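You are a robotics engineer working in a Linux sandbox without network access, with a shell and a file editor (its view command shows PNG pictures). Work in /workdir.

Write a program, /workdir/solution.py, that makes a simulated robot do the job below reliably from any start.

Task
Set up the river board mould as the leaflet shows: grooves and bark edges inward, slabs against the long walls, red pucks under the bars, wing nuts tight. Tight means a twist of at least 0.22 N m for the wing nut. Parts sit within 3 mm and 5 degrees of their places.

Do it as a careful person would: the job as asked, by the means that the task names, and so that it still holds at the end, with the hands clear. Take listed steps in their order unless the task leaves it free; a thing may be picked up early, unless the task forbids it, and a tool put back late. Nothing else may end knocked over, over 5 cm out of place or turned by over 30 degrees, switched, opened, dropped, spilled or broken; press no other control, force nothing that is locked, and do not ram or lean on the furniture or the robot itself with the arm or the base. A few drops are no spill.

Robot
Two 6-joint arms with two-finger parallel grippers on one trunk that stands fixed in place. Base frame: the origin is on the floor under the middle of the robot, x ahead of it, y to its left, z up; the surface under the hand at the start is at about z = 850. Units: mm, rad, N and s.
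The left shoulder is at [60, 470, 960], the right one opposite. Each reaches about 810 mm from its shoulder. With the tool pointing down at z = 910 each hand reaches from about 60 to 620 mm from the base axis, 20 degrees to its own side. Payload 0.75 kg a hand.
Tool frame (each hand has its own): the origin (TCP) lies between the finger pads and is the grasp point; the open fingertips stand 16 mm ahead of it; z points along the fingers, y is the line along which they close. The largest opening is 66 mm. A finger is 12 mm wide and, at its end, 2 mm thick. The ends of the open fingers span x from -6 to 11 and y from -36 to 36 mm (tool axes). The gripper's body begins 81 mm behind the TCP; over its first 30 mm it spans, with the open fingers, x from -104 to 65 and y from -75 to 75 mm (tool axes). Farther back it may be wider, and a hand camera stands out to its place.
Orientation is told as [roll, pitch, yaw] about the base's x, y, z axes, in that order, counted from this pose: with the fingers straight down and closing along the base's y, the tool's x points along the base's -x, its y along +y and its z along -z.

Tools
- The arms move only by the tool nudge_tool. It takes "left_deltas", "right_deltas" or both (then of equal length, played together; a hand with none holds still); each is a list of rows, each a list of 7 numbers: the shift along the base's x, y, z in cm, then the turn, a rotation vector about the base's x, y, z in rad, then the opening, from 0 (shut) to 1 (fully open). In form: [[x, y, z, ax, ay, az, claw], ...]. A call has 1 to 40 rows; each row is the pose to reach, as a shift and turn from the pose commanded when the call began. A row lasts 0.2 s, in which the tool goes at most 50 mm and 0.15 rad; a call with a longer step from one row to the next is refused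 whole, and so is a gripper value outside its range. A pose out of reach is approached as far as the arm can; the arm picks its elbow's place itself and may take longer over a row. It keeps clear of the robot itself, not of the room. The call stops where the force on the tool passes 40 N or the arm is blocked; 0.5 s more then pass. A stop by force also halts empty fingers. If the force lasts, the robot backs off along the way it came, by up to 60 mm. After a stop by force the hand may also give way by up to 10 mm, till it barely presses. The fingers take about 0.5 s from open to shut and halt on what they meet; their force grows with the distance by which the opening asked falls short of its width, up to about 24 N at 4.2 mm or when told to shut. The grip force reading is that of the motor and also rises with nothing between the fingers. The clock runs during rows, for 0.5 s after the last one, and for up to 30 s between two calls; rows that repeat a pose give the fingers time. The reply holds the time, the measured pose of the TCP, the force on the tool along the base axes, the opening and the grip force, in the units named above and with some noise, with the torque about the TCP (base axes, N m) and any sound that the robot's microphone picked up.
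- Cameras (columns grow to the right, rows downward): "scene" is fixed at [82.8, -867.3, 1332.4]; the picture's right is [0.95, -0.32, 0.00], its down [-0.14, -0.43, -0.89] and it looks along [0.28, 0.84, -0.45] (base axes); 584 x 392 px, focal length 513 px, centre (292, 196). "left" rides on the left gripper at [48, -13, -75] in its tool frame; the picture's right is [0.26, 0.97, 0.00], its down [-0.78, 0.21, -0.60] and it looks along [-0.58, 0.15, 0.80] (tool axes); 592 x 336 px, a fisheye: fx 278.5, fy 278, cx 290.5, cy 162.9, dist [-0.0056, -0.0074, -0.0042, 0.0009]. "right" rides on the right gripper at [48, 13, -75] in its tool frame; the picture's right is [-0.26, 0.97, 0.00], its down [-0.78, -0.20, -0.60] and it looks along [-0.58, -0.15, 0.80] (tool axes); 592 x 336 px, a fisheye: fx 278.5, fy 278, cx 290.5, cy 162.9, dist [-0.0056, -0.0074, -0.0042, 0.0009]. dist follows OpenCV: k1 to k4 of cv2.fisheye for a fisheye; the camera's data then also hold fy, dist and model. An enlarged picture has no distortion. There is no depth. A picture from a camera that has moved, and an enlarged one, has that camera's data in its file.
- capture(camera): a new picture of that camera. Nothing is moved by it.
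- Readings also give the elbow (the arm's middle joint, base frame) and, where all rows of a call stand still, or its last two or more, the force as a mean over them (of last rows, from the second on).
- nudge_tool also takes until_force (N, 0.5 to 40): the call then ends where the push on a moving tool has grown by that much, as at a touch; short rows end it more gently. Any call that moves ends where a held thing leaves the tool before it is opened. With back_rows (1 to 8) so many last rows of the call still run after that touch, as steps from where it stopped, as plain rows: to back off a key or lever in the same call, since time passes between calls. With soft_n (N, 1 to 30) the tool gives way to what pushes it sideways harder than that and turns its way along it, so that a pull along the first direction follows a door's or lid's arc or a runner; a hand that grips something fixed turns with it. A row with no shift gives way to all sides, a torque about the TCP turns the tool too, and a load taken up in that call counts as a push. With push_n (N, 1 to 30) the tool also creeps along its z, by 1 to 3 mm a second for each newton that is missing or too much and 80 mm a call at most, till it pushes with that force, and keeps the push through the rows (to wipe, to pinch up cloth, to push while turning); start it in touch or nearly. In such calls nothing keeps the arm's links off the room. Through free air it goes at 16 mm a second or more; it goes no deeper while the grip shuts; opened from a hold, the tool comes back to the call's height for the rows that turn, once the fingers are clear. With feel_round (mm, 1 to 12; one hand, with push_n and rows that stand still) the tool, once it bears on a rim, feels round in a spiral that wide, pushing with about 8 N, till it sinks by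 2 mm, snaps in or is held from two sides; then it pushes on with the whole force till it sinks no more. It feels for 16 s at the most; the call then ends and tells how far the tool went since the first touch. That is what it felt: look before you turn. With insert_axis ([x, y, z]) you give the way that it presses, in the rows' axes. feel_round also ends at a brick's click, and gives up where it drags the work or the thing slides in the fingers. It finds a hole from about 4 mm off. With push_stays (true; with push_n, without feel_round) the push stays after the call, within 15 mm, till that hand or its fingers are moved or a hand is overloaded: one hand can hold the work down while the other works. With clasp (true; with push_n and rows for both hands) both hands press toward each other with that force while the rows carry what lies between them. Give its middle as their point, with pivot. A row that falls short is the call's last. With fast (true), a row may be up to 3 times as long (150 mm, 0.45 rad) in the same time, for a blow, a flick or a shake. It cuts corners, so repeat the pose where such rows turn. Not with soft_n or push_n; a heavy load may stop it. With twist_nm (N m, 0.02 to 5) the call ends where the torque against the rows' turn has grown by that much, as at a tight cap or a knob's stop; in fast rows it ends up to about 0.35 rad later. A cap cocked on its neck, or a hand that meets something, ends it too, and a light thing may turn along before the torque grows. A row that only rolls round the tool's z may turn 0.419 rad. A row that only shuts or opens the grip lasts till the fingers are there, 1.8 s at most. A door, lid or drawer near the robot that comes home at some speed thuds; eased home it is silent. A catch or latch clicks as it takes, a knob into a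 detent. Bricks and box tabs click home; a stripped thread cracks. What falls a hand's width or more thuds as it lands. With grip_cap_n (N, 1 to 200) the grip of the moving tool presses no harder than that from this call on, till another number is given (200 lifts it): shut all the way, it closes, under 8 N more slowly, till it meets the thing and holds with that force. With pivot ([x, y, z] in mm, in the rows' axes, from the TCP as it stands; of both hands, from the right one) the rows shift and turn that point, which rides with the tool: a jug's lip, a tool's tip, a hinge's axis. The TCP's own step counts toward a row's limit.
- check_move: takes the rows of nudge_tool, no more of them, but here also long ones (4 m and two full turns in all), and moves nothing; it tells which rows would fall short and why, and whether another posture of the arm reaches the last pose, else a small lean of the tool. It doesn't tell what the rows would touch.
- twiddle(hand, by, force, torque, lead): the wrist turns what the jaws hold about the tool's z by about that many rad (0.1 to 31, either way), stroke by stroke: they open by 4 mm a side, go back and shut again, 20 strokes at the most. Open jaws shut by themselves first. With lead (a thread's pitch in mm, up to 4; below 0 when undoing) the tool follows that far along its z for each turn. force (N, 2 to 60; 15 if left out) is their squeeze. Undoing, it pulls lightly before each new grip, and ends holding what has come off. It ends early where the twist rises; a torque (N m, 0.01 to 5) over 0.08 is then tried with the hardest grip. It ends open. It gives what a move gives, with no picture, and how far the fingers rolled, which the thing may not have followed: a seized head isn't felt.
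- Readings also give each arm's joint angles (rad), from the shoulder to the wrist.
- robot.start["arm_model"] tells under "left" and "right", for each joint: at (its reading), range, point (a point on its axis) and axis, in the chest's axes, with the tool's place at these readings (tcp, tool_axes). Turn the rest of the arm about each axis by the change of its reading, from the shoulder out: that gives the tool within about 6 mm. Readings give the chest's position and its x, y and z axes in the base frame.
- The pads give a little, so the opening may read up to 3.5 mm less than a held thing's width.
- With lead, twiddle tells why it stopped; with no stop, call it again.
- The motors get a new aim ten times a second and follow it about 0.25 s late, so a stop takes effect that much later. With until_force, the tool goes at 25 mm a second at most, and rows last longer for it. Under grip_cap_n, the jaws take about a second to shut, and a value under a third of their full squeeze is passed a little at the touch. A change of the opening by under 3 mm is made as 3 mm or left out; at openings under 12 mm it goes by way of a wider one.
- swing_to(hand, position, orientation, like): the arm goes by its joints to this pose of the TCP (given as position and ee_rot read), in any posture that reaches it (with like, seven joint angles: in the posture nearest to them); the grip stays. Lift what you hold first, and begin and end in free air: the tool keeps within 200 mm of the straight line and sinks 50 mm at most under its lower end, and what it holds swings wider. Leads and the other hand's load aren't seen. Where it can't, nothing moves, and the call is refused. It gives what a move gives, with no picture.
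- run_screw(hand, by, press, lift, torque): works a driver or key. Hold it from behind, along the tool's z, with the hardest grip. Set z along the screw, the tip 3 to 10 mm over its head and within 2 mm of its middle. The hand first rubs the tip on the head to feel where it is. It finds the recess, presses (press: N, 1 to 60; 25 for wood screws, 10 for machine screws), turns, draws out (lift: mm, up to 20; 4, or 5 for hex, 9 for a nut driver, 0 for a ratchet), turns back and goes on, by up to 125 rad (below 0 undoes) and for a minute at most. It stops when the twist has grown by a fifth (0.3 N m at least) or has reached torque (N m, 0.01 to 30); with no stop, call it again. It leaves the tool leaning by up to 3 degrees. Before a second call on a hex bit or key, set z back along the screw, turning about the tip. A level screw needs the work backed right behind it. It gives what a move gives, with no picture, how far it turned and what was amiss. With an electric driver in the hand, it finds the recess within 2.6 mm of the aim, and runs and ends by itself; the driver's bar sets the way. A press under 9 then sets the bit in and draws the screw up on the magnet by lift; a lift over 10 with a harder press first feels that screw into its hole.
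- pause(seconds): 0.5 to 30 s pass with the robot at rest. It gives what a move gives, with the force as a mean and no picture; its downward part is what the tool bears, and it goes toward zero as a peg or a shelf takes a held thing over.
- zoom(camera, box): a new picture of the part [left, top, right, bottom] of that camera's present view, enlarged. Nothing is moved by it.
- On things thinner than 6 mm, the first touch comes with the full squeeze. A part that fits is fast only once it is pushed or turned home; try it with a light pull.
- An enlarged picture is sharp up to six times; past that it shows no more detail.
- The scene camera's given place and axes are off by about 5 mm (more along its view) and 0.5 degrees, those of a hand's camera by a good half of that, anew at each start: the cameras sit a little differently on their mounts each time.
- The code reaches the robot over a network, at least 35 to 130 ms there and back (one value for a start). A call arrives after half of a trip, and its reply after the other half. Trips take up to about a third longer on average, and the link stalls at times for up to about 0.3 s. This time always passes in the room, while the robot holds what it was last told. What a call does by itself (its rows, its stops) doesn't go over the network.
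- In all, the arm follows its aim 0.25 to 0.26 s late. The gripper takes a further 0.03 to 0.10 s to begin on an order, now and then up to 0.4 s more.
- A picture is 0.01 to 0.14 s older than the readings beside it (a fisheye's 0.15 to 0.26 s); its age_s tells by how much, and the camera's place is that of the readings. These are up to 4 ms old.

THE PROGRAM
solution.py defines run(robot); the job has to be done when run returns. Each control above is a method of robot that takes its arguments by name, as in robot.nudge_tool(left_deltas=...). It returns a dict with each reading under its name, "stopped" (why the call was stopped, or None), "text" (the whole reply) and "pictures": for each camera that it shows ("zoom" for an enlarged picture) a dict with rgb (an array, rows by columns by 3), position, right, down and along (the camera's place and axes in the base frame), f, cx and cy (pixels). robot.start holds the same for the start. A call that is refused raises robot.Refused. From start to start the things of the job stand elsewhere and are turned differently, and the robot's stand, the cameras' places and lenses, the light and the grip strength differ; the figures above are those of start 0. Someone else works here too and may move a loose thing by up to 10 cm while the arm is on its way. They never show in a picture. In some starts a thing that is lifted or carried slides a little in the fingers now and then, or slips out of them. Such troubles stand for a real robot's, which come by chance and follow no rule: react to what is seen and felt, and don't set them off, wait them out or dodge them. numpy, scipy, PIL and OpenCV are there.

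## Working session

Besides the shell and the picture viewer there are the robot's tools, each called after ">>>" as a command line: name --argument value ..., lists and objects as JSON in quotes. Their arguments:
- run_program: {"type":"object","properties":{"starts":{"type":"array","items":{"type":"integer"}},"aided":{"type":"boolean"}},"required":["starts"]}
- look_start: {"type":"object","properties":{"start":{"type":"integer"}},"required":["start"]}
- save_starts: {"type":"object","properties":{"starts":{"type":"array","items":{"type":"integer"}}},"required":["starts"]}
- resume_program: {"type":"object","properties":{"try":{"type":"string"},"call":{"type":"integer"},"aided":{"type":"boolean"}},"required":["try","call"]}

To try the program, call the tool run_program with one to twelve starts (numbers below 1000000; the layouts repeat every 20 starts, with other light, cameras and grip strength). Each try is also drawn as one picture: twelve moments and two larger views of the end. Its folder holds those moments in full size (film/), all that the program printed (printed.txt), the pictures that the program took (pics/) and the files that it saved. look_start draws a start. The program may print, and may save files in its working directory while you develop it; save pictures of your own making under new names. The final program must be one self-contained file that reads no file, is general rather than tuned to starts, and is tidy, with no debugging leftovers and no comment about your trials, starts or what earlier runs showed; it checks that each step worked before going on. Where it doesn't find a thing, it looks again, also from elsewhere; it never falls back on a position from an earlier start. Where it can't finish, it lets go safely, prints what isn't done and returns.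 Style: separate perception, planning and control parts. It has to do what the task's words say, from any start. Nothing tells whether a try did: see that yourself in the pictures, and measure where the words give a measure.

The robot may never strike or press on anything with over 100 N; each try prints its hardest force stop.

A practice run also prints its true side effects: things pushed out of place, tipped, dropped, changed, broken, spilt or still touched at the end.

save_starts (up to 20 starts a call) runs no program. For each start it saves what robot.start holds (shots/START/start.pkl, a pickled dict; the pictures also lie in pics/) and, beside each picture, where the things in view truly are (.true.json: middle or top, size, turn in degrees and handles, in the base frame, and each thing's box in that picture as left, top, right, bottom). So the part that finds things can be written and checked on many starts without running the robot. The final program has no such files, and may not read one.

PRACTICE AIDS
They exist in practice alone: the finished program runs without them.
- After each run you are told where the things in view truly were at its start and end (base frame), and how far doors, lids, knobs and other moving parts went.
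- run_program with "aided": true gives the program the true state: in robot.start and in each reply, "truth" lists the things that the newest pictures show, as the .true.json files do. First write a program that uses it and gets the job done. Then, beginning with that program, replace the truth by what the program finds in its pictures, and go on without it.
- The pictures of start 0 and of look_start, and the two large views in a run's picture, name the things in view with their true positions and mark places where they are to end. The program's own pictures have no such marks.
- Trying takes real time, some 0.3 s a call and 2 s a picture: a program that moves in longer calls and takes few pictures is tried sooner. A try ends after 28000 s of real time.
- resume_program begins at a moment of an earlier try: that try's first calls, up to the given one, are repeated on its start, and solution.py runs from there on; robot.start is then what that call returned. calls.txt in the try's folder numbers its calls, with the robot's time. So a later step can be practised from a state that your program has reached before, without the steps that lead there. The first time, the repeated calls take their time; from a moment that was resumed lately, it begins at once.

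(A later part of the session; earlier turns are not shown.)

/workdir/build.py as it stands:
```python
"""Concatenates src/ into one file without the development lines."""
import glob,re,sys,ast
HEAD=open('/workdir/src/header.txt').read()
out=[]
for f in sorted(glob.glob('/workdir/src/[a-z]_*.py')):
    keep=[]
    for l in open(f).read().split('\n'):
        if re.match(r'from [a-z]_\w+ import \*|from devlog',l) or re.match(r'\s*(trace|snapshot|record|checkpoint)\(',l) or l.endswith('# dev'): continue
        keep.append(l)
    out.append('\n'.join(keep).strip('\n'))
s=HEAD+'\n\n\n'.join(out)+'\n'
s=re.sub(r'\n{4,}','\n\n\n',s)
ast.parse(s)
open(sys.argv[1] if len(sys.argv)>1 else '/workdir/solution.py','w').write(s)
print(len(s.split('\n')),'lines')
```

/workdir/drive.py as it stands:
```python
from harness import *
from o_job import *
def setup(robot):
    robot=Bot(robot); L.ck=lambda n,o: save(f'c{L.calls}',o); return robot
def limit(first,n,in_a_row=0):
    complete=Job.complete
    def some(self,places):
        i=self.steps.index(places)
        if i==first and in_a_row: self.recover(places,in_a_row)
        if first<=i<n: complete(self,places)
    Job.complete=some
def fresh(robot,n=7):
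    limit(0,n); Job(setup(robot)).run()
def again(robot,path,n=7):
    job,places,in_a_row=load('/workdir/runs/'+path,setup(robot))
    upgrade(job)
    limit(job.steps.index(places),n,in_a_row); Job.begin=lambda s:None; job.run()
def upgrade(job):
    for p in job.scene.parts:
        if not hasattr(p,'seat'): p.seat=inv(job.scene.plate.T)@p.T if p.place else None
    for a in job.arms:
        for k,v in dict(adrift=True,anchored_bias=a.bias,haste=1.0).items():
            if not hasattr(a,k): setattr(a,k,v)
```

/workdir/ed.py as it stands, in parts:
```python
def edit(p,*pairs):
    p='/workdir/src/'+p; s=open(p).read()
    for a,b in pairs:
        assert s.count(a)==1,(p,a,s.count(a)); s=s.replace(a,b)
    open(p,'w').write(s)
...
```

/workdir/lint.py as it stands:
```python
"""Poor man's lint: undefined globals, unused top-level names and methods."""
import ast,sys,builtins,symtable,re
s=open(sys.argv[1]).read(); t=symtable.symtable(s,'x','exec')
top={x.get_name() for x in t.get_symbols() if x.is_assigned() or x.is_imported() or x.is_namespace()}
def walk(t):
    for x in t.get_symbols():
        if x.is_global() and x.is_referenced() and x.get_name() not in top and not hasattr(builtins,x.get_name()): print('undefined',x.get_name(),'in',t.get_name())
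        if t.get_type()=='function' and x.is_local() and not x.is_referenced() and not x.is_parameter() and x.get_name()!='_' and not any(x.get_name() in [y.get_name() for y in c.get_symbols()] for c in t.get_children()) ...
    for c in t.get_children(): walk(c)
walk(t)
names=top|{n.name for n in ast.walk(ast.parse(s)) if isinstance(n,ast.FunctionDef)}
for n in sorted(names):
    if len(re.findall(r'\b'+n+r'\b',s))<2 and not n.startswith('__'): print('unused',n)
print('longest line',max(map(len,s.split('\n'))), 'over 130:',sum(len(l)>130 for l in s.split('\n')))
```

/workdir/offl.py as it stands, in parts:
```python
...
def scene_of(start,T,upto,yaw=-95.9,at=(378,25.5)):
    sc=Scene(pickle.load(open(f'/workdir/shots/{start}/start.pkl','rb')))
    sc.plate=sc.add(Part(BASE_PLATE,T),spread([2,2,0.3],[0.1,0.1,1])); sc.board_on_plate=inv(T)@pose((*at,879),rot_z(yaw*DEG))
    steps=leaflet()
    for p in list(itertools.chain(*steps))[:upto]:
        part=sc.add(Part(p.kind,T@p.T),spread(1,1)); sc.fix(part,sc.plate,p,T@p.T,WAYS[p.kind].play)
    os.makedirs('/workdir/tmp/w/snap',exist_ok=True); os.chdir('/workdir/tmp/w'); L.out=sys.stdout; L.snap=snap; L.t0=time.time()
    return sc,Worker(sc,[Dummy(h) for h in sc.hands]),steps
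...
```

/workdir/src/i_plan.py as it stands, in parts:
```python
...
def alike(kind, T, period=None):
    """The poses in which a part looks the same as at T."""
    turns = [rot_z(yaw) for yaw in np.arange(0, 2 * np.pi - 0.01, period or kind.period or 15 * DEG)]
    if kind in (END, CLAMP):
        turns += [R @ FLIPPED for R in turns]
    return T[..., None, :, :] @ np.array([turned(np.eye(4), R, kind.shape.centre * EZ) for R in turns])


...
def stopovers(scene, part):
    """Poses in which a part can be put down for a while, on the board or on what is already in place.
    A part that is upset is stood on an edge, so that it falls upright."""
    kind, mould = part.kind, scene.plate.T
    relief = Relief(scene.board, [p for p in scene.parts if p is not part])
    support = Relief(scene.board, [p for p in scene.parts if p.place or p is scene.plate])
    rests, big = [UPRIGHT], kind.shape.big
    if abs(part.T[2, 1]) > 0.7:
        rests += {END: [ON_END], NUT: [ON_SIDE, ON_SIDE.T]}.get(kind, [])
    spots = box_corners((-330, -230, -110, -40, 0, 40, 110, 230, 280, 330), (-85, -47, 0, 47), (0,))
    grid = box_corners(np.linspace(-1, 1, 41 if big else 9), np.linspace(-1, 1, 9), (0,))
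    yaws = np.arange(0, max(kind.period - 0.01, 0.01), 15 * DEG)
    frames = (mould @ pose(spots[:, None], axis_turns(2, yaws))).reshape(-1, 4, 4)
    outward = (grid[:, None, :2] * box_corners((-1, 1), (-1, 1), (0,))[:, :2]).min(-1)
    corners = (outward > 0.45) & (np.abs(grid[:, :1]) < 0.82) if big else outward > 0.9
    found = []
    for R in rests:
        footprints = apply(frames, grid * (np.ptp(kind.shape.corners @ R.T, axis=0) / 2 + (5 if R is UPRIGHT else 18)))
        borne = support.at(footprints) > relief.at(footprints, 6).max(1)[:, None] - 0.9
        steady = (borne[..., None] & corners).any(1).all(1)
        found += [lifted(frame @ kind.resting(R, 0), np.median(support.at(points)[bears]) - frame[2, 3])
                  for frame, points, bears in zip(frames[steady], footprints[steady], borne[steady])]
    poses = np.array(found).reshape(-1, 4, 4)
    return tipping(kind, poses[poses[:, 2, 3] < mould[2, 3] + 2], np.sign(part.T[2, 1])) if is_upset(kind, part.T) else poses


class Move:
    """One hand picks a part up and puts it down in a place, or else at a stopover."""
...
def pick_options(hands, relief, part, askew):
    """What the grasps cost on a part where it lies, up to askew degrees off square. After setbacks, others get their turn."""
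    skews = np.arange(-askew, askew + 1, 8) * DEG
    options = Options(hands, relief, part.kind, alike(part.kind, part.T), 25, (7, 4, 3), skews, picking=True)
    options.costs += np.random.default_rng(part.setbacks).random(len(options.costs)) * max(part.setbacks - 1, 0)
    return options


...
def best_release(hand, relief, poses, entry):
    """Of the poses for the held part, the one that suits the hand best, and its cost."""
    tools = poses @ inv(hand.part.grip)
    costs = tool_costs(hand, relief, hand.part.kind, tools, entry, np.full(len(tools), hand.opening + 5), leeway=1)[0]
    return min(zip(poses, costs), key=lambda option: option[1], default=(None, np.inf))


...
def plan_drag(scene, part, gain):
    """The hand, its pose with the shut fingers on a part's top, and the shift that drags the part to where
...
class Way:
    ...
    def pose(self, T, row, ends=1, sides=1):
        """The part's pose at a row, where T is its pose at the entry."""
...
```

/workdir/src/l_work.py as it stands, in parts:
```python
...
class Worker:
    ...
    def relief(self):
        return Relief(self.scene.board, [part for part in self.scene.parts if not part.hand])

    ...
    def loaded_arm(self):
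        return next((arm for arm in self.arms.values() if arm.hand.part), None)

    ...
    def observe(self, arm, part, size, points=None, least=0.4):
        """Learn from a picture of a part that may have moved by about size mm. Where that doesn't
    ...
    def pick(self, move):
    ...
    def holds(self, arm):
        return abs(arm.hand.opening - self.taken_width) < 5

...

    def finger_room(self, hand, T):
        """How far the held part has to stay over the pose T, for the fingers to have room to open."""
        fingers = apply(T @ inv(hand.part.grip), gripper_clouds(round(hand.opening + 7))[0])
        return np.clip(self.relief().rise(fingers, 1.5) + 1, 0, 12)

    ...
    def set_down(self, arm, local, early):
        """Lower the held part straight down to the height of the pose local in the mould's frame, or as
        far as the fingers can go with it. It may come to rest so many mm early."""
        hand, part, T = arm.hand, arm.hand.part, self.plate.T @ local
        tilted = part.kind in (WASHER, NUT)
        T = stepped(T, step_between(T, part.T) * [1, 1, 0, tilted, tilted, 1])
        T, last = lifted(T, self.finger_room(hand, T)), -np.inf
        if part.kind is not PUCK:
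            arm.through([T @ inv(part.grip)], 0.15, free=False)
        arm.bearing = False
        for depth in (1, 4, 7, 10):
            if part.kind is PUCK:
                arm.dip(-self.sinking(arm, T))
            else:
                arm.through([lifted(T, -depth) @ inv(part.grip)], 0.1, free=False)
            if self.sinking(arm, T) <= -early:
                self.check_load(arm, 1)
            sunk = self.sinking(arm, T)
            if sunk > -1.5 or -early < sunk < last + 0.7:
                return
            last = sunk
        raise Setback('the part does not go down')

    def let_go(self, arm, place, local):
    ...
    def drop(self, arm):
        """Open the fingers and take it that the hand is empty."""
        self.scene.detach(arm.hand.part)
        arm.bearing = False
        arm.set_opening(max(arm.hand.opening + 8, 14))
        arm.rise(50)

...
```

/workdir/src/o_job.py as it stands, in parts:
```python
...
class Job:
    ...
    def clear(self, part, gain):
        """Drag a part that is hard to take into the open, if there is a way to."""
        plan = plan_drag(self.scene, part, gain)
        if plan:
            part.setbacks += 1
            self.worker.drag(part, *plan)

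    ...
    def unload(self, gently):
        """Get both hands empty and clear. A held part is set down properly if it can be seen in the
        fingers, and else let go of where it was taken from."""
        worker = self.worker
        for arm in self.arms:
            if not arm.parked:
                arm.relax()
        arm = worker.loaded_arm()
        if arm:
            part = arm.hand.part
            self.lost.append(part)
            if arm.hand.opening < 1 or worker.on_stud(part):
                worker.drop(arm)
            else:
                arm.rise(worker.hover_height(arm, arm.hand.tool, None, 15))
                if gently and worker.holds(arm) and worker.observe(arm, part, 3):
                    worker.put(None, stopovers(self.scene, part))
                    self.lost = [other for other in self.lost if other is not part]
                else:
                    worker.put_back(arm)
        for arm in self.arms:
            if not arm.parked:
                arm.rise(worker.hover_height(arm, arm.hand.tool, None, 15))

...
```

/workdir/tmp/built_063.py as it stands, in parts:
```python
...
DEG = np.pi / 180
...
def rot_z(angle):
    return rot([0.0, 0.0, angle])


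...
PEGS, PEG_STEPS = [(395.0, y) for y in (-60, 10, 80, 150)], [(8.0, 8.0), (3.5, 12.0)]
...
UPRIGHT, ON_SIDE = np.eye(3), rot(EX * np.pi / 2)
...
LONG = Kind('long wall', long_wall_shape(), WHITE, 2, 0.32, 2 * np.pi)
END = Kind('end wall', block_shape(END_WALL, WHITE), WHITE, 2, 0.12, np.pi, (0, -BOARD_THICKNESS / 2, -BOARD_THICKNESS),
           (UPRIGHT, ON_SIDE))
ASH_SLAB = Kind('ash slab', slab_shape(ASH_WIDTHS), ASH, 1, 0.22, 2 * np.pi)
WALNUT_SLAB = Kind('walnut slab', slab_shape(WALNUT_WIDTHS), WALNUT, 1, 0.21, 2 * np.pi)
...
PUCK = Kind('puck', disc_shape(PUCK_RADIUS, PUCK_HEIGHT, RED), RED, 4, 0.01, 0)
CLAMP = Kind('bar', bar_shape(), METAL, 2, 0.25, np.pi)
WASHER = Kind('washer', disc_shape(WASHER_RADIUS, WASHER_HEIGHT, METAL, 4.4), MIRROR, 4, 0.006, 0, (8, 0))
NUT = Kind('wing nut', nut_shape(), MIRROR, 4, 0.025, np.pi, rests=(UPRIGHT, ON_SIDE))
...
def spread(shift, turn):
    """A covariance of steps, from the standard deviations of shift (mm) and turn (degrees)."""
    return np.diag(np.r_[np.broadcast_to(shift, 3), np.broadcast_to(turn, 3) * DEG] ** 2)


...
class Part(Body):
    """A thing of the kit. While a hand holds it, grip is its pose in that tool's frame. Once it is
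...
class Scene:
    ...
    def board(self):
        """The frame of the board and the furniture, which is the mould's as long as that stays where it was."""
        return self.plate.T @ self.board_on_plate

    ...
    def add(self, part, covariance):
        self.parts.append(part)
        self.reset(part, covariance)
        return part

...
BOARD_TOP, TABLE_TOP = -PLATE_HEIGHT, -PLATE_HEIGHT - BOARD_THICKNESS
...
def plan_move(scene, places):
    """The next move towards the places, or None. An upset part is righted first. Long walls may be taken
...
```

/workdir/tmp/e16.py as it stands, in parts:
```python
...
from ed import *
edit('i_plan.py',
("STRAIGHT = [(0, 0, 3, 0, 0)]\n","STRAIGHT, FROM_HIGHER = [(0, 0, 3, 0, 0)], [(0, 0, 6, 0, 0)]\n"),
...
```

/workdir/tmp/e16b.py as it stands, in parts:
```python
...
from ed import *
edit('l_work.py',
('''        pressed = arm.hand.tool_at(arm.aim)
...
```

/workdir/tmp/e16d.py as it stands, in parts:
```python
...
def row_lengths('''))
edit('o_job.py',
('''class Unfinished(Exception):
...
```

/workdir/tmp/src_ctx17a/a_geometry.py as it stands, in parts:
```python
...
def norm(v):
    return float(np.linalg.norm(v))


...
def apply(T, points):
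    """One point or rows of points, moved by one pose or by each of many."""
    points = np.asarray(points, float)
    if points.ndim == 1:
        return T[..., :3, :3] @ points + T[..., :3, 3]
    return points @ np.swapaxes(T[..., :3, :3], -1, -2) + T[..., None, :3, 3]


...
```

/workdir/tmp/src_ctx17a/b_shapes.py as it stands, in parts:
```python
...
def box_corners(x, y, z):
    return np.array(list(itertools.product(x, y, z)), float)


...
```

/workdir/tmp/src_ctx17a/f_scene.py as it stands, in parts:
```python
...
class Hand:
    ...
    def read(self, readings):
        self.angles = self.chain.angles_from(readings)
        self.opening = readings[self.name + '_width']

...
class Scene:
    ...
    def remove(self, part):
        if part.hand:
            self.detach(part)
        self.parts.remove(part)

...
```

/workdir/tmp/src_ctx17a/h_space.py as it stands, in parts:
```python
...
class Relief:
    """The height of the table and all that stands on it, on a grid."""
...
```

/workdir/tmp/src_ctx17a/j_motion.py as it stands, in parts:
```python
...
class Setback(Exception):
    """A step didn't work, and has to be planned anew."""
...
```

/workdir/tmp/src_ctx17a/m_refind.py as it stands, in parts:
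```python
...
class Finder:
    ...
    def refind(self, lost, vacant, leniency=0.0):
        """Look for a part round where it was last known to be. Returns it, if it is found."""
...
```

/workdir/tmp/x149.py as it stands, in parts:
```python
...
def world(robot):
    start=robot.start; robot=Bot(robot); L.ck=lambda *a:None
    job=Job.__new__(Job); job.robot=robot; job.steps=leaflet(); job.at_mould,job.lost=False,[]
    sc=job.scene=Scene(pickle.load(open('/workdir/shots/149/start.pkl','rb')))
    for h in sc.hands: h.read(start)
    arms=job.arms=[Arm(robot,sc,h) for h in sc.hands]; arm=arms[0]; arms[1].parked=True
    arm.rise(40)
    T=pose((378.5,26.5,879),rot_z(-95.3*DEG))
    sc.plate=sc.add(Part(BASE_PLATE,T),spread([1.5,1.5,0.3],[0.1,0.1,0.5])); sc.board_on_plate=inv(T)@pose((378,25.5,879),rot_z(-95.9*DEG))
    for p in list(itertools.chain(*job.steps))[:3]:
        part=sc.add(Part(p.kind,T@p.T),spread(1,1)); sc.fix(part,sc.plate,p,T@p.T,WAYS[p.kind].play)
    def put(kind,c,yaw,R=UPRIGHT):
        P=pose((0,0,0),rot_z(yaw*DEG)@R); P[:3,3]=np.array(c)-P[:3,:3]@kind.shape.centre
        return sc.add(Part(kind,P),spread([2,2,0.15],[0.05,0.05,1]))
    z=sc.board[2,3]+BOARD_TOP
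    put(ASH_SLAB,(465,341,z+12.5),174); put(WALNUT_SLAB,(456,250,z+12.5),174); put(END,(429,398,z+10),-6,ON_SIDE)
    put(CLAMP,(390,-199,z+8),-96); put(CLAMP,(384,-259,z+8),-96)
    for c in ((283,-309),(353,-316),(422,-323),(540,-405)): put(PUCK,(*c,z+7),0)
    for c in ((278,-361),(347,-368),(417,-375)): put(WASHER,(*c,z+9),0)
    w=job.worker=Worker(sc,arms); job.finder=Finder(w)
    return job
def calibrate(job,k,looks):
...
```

View /workdir/runs/065_start149/film.png

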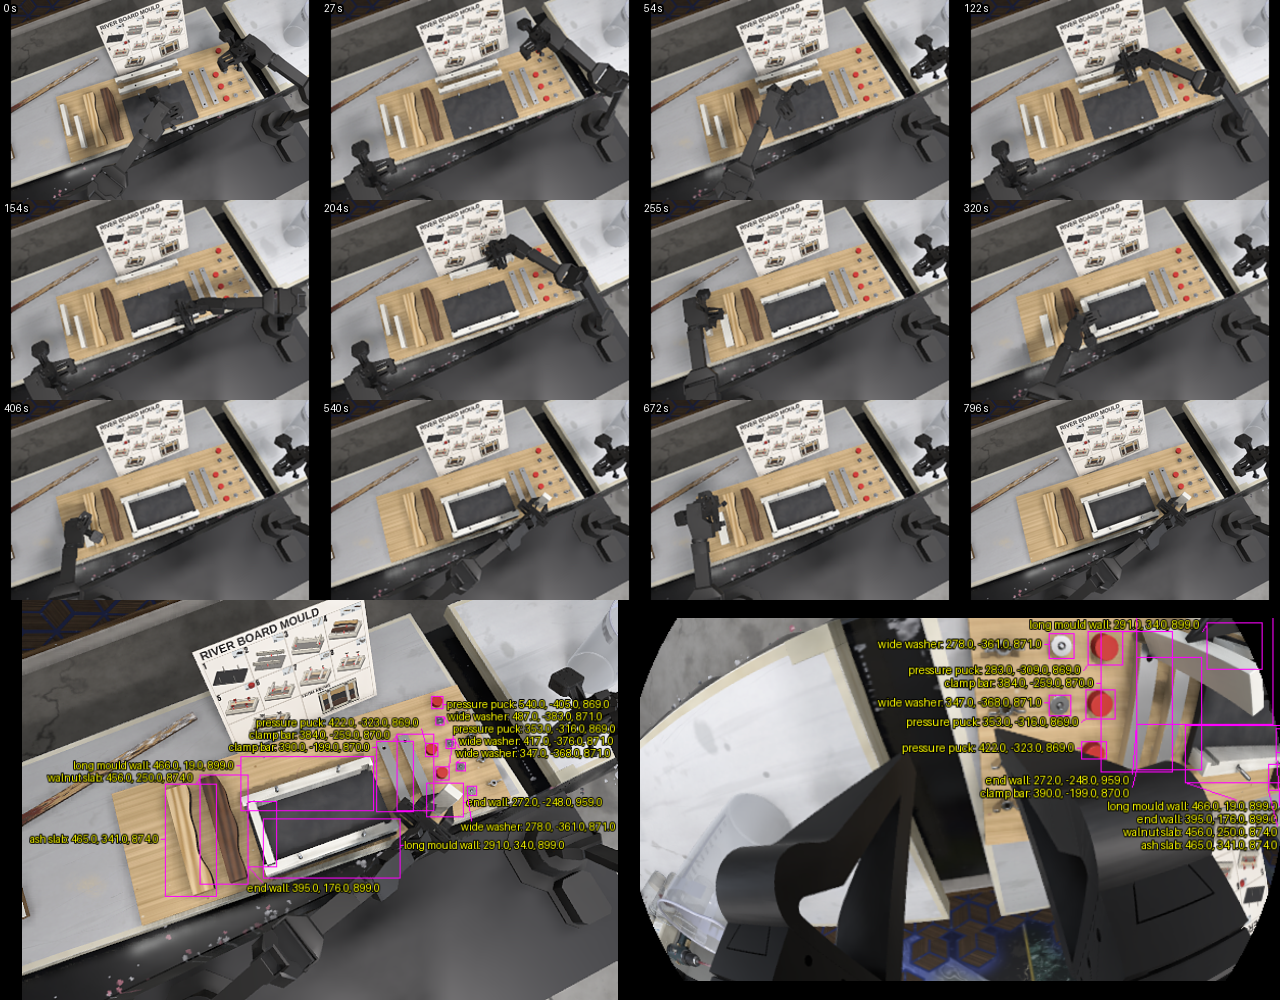

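```bash
cd /workdir && grep -n "class Scene" -A16 src/f_scene.py && cat > tmp/e1.py <<'E'
import sys; sys.path.insert(0,'/workdir')
from ed import edit
edit('l_work.py',('''        raise Setback('the part does not go down')
''','''        self.scene.obstructions.append(apply(T, part.shape.centre))
        raise Setback('the part does not go down')
'''),('''    def finger_room(self, hand, T):''','''    def can_put(self, arm, stopovers):
        """Whether the grip on the held part suits one of the given poses."""
        poses = alike(arm.hand.part.kind, stopovers).reshape(-1, 4, 4)
        return len(poses) > 0 and np.isfinite(best_release(arm.hand, self.relief(), poses, 15)[1])

    def finger_room(self, hand, T):'''))
edit('i_plan.py',('''    grid = box_corners(np.linspace(-1, 1, 41 if big else 9)''','''    for point in scene.obstructions:
        spots = spots[np.linalg.norm((apply(mould, spots) - point)[:, :2], axis=1) > 25]
    grid = box_corners(np.linspace(-1, 1, 41 if big else 9)'''))
edit('o_job.py',('''                if gently and worker.holds(arm) and worker.observe(arm, part, 3):
''','''                seen = gently and worker.holds(arm) and worker.observe(arm, part, 3)
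                if seen and worker.can_put(arm, stopovers(self.scene, part)):
'''))
E
python3 tmp/e1.py
```

```text
122:class Scene:
123-    def __init__(self, start):
124-        self.blocks, self.covariance = {}, np.zeros((0, 0))
125-        self.hands = [Hand(start, name) for name in ('left', 'right')]
126-        for hand in self.hands:
127-            self.reset(hand, Hand.PRIOR)
128-        self.parts, self.plate, self.board_on_plate = [], None, np.eye(4)
129-
130-    @property
131-    def board(self):
132-        """The frame of the board and the furniture, which is the mould's as long as that stays where it was."""
133-        return self.plate.T @ self.board_on_plate
134-
135-    def reset(self, thing, covariance):
136-        """Forget what was known about a thing's error, or take a new thing in."""
137-        if thing not in self.blocks:
138-            self.blocks[thing] = slice(len(self.covariance), len(self.covariance) + len(covariance))
```

```bash
cd /workdir && python3 - <<'E'
import sys; sys.path.insert(0,'/workdir')
from ed import edit
edit('f_scene.py',('self.parts, self.plate, self.board_on_plate = [], None, np.eye(4)\n','self.parts, self.plate, self.board_on_plate = [], None, np.eye(4)\n        self.obstructions = []\n'))
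s=open('tmp/x149.py').read()
s=s.replace("put(CLAMP,(390,-199,z+8),-96); put(CLAMP,(384,-259,z+8),-96)","put(CLAMP,(390,-199,z+8),-6); put(CLAMP,(384,-259,z+8),-6)")
s+='''
def washer(robot,spots):
    job=world(robot); sc,w=job.scene,job.worker
    calibrate(job,1,(((378,26,879),300,0),((400,-150,879),280,60),((350,-330,870),260,0),((450,-100,870),260,-50)))
    sc.remove(next(p for p in sc.parts if p.kind is END and not p.place))
    for p in [p for p in sc.parts if p.kind is WASHER][1:]: p.kind=p.kind
    wa=[p for p in sc.parts if p.kind is WASHER][-1]
    for x,y in spots:
        try:
            start=pick_options(sc.hands,Relief(sc.board,sc.parts),wa,0); half=len(start.costs)//2
            move=Move(wa,sc.hands,start,half+start.costs[half:].argmin(),None,None,0)
            w.pick(move); arm=w.loaded_arm(); print('picked',L.calls)
            for dy in range(0,30,3):
                T=(sc.plate.T@pose((x,y+dy,BOARD_TOP)))[None]
                if w.can_put(arm,T): break
            try: w.put(None,T)
            except Setback as e:
                print('put',e)
                if w.loaded_arm(): w.drop(arm)
            wa=job.finder.refind(wa,[]); print('lies',apply(inv(sc.plate.T),wa.at).round(),L.calls)
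            for k in range(2):
                try: job.clear(wa,1); print('no drag'); break
                except Lost: pass
                wa=job.finder.refind(wa,[]); print('dragged to',apply(inv(sc.plate.T),wa.at).round(),L.calls)
        except Setback as e: print('setback',e); return
'''
open('tmp/x149.py','w').write(s)
E
cat > solution.py <<'E'
import sys; sys.path[:0]=['/workdir','/workdir/tmp']
from x149 import *
def run(robot): washer(robot,[(115,126),(-20,126)][:1]+[(80,128)])
E
```

```text
(no output)
```

>>> resume_program --try "063_start149" --call 184

```text
start 149: the program ran to its end; ended at 625 s after 102 calls; force stops 0; side effects: none; picture: runs/066_start149/film.png
truly, at the start (base frame, mm): long mould wall middle [527.0, 10.0, 882.0], turned -96.0 degrees; end wall middle [433.0, 427.0, 882.0], turned -96.0 degrees; clamp bar middle [390.0, -199.0, 870.0], turned -96.0 degrees; long mould wall middle [586.0, 4.0, 882.0], turned 84.0 degrees; end wall middle [518.0, 471.0, 882.0], turned -96.0 degrees; clamp bar middle [384.0, -259.0, 870.0], turned -96.0 degrees; walnut slab middle [455.0, 250.0, 874.0], turned 174.0 degrees; ash slab middle [465.0, 341.0, 874.0], turned 174.0 degrees; pressure puck middle [283.0, -309.0, 869.0], turned -96.0 degrees; wide washer middle [278.0, -361.0, 871.0], turned -96.0 degrees; pressure puck middle [353.0, -316.0, 869.0], turned -96.0 degrees; wide washer middle [347.0, -368.0, 871.0], turned -96.0 degrees; pressure puck middle [422.0, -323.0, 869.0], turned -96.0 degrees; wide washer middle [417.0, -376.0, 871.0], turned -96.0 degrees; pressure puck middle [540.0, -405.0, 869.0], turned 64.0 degrees; wide washer middle [487.0, -383.0, 871.0], turned -96.0 degrees
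truly, at the end (base frame, mm): long mould wall middle [290.0, 35.0, 899.0], turned -96.0 degrees; end wall middle [429.0, 398.0, 872.0], turned -6.0 degrees; clamp bar middle [390.0, -199.0, 870.0], turned -96.0 degrees; long mould wall middle [464.0, 16.0, 899.0], turned 83.0 degrees; end wall middle [394.0, 174.0, 899.0], turned 84.0 degrees; clamp bar middle [384.0, -259.0, 870.0], turned -96.0 degrees; walnut slab middle [456.0, 250.0, 874.0], turned 174.0 degrees; ash slab middle [465.0, 341.0, 874.0], turned 174.0 degrees; pressure puck middle [283.0, -309.0, 869.0], turned -96.0 degrees; wide washer middle [278.0, -361.0, 871.0], turned -96.0 degrees; pressure puck middle [353.0, -316.0, 869.0], turned -96.0 degrees; wide washer middle [347.0, -368.0, 871.0], turned -96.0 degrees; pressure puck middle [422.0, -323.0, 869.0], turned -96.0 degrees; wide washer middle [539.0, -120.0, 863.0], turned 40.0 degrees; pressure puck middle [540.0, -405.0, 869.0], turned 64.0 degrees; wide washer middle [487.0, -383.0, 871.0], turned -96.0 degrees
cal [   0.87 1240.  ]
cal [   0.86 1239.  ]
cal [  0.83 743.  ]
cal [  0.87 954.  ]
picked 21
lies [115. 129. -17.] 37
dragged to [127. 154. -17.] 52
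no drag
picked 62
lies [ 82. 143. -17.] 79
dragged to [128. 177. -18.] 102
no drag
```

```bash
cd /workdir; ./lg runs/066_start149 | grep -v " home \| fit \| seek " | cut -c1-190 | head -70
```

```text
runs/066_start149
[14 405s] saw washer 0.93 [0.24 0.32 0.01 -0. 0. -0.]
[19 411s] shut 22.4 23.7 skew 0.2
[21 413s] slips [0.64 0.51 0.43 0.29 0.16 0.2 0.11 0.13 0.15 0.26 0.22 0.64 0.17 0.2 0.13 0.07]
[21 413s] saw washer 0.62 [0.24 0.69 0.43 -0.58 0.7 0.03]
[21 413s] release cost 4.507434020073129
[23 421s] slips [0.68 0.49 0.52 0.24 0.17 0.15 0.07 0.1 0.09 0.26 0.26 0.68 0.26 0.23 0.1 0.12]
[23 421s] saw washer 0.65 [-0.78 -0.87 0.88 0.63 0.44 0.03]
[25 425s] saw washer 0.75 [0.37 -0.09 -0.22 0.03 -0.27 -0.01]
[29 430s] misses [-0.62 -0.01 -1.09 -0.62 -0.01 -1.09]
[29 430s] misses [-0.62 -0.01 -1.09 -0.62 -0.01 -1.09]
[33 435s] saw washer 0.84 [-0.26 -0.17 -0.03 0. 0. 0.28]
[33 435s] placed [0.63 -0.85 -0.06 -0.01 0.01 0.05]
[37 446s] refind [0.73, 0.73, 0.73, 0.73, 0.73, 0.73]
[37 446s] found washer [495.92 -101.12 861.94] -20.52223375123516 [0.01 0. 1.]
[37 446s] drag plan 2.1214972141933837 19 (right, array([31.18, -18. , 0.]), np.float64(35.00081826018854), array([-0.21, 4.19, 4.09]))
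[40 467s] saw washer 0.86 [0.41 -0.38 -0.01 0. -0. 4.83]
[45 474s] pressed [0.96 0.47 1.86] [-2.1, -3.2, 6.4]
[46 477s] dragged [27.11 -13.6 0.06] [31.18 -18. 0.] [-10.6, -2.9, 5.3]
[52 493s] refind [0.36, 0.82]
[52 493s] found washer [519. -115.76 862.] 0.024867263548302106 [0. 0. 1.]
[52 493s] drag plan inf 26 []
[54 505s] saw washer 0.71 [-0.04 0.1 -0. -0. -0. -1.01]
[60 513s] shut 21.8 23.7 skew 1.3
[62 515s] slips [0.52 0.44 0.34 0.2 0.12 0.11 0.14 0.08 0.06 0.44 0.21 0.52 0.28 0.25 0.08 0.09]
[62 515s] saw washer 0.68 [3.45 -0.15 -0.88 -0.44 1.93 -0.04]
[62 515s] release cost 3.4146968877125423
[65 529s] saw washer 0.67 [0.02 0.17 -0.13 0.11 -0.16 -0.02]
[67 531s] saw washer 0.67 [-0.02 0.07 -0.06 -0.08 0. -0.]
[70 534s] misses [-0.3 1.04 5.41 -0.3 1.04 5.41]
[70 534s] misses [-0.3 1.04 5.41 -0.3 1.04 5.41]
[74 540s] saw washer 0.68 [1.62 0.01 0.04 0.01 -0.01 0.02]
[74 540s] placed [1.24 3.46 0.06 0.01 0.01 -0.24]
[79 557s] refind [0.36, 0.83]
[79 557s] found washer [511.12 -70.23 861.97] -0.8945763018454015 [0. -0. 1.]
[79 557s] drag plan 2.691989243787786 23 (right, array([30. , -51.96, 0.]), np.float64(21.001492555442443), array([-0.27, 4.4 , 2.92]))
[82 576s] saw washer 0.84 [0.23 -0.12 -0. 0. -0. -2.02]
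[87 582s] pressed [0.84 0.63 1.78] [0.7, -0.2, 3.6]
[88 587s] dragged [29.68 -49.41 -0.11] [30. -51.96 0.] [2.5, 2.5, 0.5]
[94 602s] refind [0.65, 0.65, 0.66, 0.66, 0.67, 0.67]
[102 625s] refind [0.62, 0.62, 0.63, 0.63, 0.65, 0.65]
[102 625s] found washer [540.32 -118.68 861.33] 0.37913917937896036 [-0.01 0.01 1.]
[102 625s] drag plan inf 28 []
```

```bash
cd /workdir && cat > tmp/t2.py <<'E'
import sys; sys.path.insert(0,'/workdir')
from offl import *
T=pose((378.5,26.5,879),rot_z(-95.5*DEG))
sc,w,steps=scene_of(149,T,3)
def put(kind,c,yaw,R=UPRIGHT):
    P=pose((0,0,0),rot_z(yaw*DEG)@R); P[:3,3]=np.array(c)-P[:3,:3]@kind.shape.centre
    return sc.add(Part(kind,P),spread(1,1))
z=sc.board[2,3]+BOARD_TOP
a=put(ASH_SLAB,(465,341,z+12.5),174); b=put(WALNUT_SLAB,(456,250,z+12.5),174); put(CLAMP,(390,-199,z+8),-6); put(CLAMP,(384,-259,z+8),-6)
e=put(END,(446,422,z+10),-8,ON_SIDE); vac=[p for p in steps[1] if not any(q.place is p for q in sc.parts)]
for i in range(3):
    m=plan_move(sc,vac); c=apply(m.stopover,END.shape.centre); print(m.cost,c); sc.obstructions.append(c)
for p in (a,b,e): print(p.name,plan_drag(sc,p,3))
wa=put(WASHER,apply(sc.board,(*PEGS[1],BOARD_TOP+9)),0); print('peg',plan_drag(sc,wa,1))
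n=put(NUT,apply(sc.board,(0,125,BOARD_TOP+10.2)),0); plan_drag(sc,n,1)
n=put(PUCK,apply(sc.board,(60,125,BOARD_TOP+7)),0); plan_drag(sc,n,1)
n=put(LONG,apply(sc.board,(0,180,BOARD_TOP+20)),-96); plan_drag(sc,n,1)
E
python3 tmp/t2.py; python3 build.py && python3 lint.py solution.py | grep -v "unused local"; awk 'length>130' solution.py; cp solution.py tmp/built_067.py; rm -rf tmp/src_ctx17b; cp -r src tmp/src_ctx17b; diff tmp/built_063.py solution.py | grep '^[<>]' | cut -c1-135; cd /tmp && python3 -c "
import runpy; d=runpy.run_path('/workdir/solution.py'); print(d['run'])"
```

```text
13.89603731449559 [382.33  66.32 959.7 ]
13.89603731449559 [378.5  26.5 959.7]
13.89603731449559 [374.67 -13.32 959.7 ]
[0 0s 2r]    drag plan inf 13 []
ash slab None
[0 0s 4r]    drag plan inf 14 []
walnut slab None
[0 0s 5r]    drag plan inf 23 []
end wall None
[0 0s 7r]    drag plan inf 0 []
peg None
[0 0s 7r]    drag plan 34.520858065999796 9 ('left', array([51.96, 30.  ,  0.  ]), np.float64(21.001492555442443), array([ 4.59, -1.22,  8.87]))
[0 0s 9r]    drag plan 2.853746718192767 16 ('right', array([ 42.  , -72.75,   0.  ]), np.float64(21.001492555442443), array([4.41, 2.21, 8.45]))
[0 0s 10r]    drag plan inf 6 []
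3264 lines
longest line 130 over 130: 0
>         self.obstructions = []
>     for point in scene.obstructions:
>         spots = spots[np.linalg.norm((apply(mould, spots) - point)[:, :2], axis=1) > 25]
> def drag_shifts(relief, board, part):
>     """The shifts by which a part can slide without tipping over, away from other things and from the table's edge."""
>     cloud, centre = apply(part.T, part.shape.cloud), apply(part.T, part.shape.centre)
>     ways = np.array([level(angle) for angle in np.arange(12) * 30 * DEG])
>     steady = (np.abs(ways @ part.T[:3, :3]) * 1.3 * np.ptp(cloud[:, 2]) < np.ptp(part.shape.corners, axis=0)).all(1)
>     shifts = np.arange(0, 85, 6.0)[:, None, None] * ways
>     touching = (relief.at(cloud + shifts[:, :, None], 3) > cloud[:, 2] + 4).mean(-1)
>     borne = np.abs(relief.at(centre + shifts) - cloud[:, 2].min()) < 4
>     free = np.logical_and.accumulate(borne & (touching <= np.minimum.accumulate(touching) + 0.01))
>     inward = apply(inv(board), centre + shifts)[..., 1]
>     free &= steady & (touching == 0) & (inward > min(inward[0, 0], BOARD[1][0] + 25))
>     return shifts[6::4][free[6::4]]
> 
> 
> def awkwardness(hands, relief, kind, T):
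>     """What it costs to pick a part up from T, and how closely higher things stand round it."""
>     cloud = apply(T, kind.shape.cloud)
>     crowding = sum(relief.at(cloud, margin).max() > cloud[:, 2].min() + 5 + margin / 2 for margin in (6, 12, 21, 33, 48))
>     return min(Options(hands, relief, kind, alike(kind, T), 25, (7,), picking=True).costs.min(), 30) + crowding
> 
> 
> def pressing_costs(hand, relief, kind, tools):
>     """What it costs a hand to come down to each of the poses with shut fingers, clear of everything."""
>     costs, lifts = tool_costs(hand, relief, kind, tools, 20, np.zeros(len(tools)), leeway=1)
>     return np.where(lifts < 1, costs, np.inf)
> 
> 
> def pressing_poses(hand, relief, board, part):
>     """The best poses of the tool with its shut fingers on a part's middle, or else on a washer's rim."""
>     fingers, centre = gripper_clouds(0)[0], apply(part.T, part.shape.centre)
>     steep = steep_poses(hand, centre, np.arange(0, 57, 7) * DEG)
>     tools = np.vstack([turned(steep, rot_z(swing * DEG), centre) for swing in (-70, -35, 0, 35, 70)])
>     tips = apply(tools, fingers[fingers[:, 2] > TIP[2] - 1])
>     lowest = tips[..., 2:] < tips[..., 2:].min(1, keepdims=True) + 0.9
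>     tools = shifted(tools, centre - (tips * lowest).sum(1) / lowest.sum(1))
>     spots = [np.zeros(3)] + [7.5 * level(angle) for angle in np.arange(6 * (part.kind is WASHER)) * 60 * DEG]
>     tools, doubts = np.vstack([shifted(tools, spot) for spot in spots]), np.repeat([norm(spot) / 5 for spot in spots], len(tools))
>     tools = lifted(tools, Relief(board, [part]).rise(apply(tools, fingers[fingers[:, 2] > 0]), 4.5))
>     costs = pressing_costs(hand, relief, part.kind, tools) + doubts
>     best = np.argsort(costs)[:min(np.isfinite(costs).sum(), 80)]
>     return tools[best], costs[best]
> 
> 
> def plan_drag(scene, part, gain):
>     """The hand, its pose with the shut fingers on a part's top, and the shift that drags the part to where
>     it is less awkward by the gain at least. None if there is no such shift."""
>     kind, relief, options = part.kind, Relief(scene.board, [p for p in scene.parts if p is not part]), []
>     shifts = drag_shifts(relief, scene.board, part)
>     costs = np.array([awkwardness(scene.hands, relief, kind, shifted(part.T, shift)) + norm(shift) / 60 for shift in shifts])
>     useful = costs < awkwardness(scene.hands, relief, kind, part.T) - gain
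>     costs += np.random.default_rng(part.setbacks).random(len(costs)) * part.setbacks / 4
>     for hand in scene.hands:
>         tools, firsts = pressing_poses(hand, relief, scene.board, part)
>         for shift, cost in zip(shifts[useful], costs[useful]) if len(tools) else ():
>             way = [pressing_costs(hand, relief, kind, shifted(tools, share * shift)) for share in (0.25, 0.5, 1)]
>             efforts = firsts + np.mean(way, axis=0)
>             options.append((cost + efforts.min() / 2, hand, tools[efforts.argmin()], shift))
>     cost, *plan = min(options, key=lambda option: option[0], default=(np.inf,))
>     return plan if np.isfinite(cost) else None
> 
> 
>     def can_put(self, arm, stopovers):
>         """Whether the grip on the held part suits one of the given poses."""
>         poses = alike(arm.hand.part.kind, stopovers).reshape(-1, 4, 4)
>         return len(poses) > 0 and np.isfinite(best_release(arm.hand, self.relief(), poses, 15)[1])
> 
>         self.scene.obstructions.append(apply(T, part.shape.centre))
>     def drag(self, part, hand, tool, shift):
>         """Slide a part along by its top, with the shut fingers. It then has to be found anew."""
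>         arm, expected = self.arms[hand], apply(part.T, part.shape.centre)
>         self.travel(arm, self.hover(arm, tool, 50, 18), 50)
>         if self.observe(arm, part, 0.7, least=0.35):
>             tool = shifted(tool, apply(part.T, part.shape.centre) - expected)
>         arm.set_opening(0)
>         arm.home_in(hand.tool_at(self.hover(arm, tool, 0, 10)), 2.5, height=7, tries=4)
>         arm.through([lifted(tool, 5)])
>         arm.home_in(lifted(tool, 5), 1.5, height=2, tries=4)
>         arm.press(lambda: arm.misses(tool, TIP)[2] + 2, 3)
>         pressed, origin = lifted(hand.tool_at(arm.aim), -2 - 10 * part.kind.mass), hand.tool[:3, 3]
>         arm.through([pressed, shifted(pressed, shift)], 0.08, free=False, hold=2)
>         part.T = shifted(part.T, (hand.tool[:3, 3] - origin) * [1, 1, 0])
>         arm.relax()
>         arm.rise(self.hover_height(arm, hand.tool, 50, 25))
>         raise Lost(part)
> 
>     def clear(self, part, gain):
>         """Drag a part that is hard to take into the open, if there is a way to."""
>         plan = plan_drag(self.scene, part, gain)
>         if plan:
>             part.setbacks += 1
>             self.worker.drag(part, *plan)
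> 
>             for part in self.loose(kind):
>                 self.clear(part, 1)
>         if move.part.setbacks % 2 and (move.part.setbacks > 1 or kind is WASHER):
>             self.clear(move.part, 3 if move.part.setbacks > 1 else 12)
<                 if gently and worker.holds(arm) and worker.observe(arm, part, 3):
>                 seen = gently and worker.holds(arm) and worker.observe(arm, part, 3)
>                 if seen and worker.can_put(arm, stopovers(self.scene, part)):
<function run at 0x7f89f52007c0>
```

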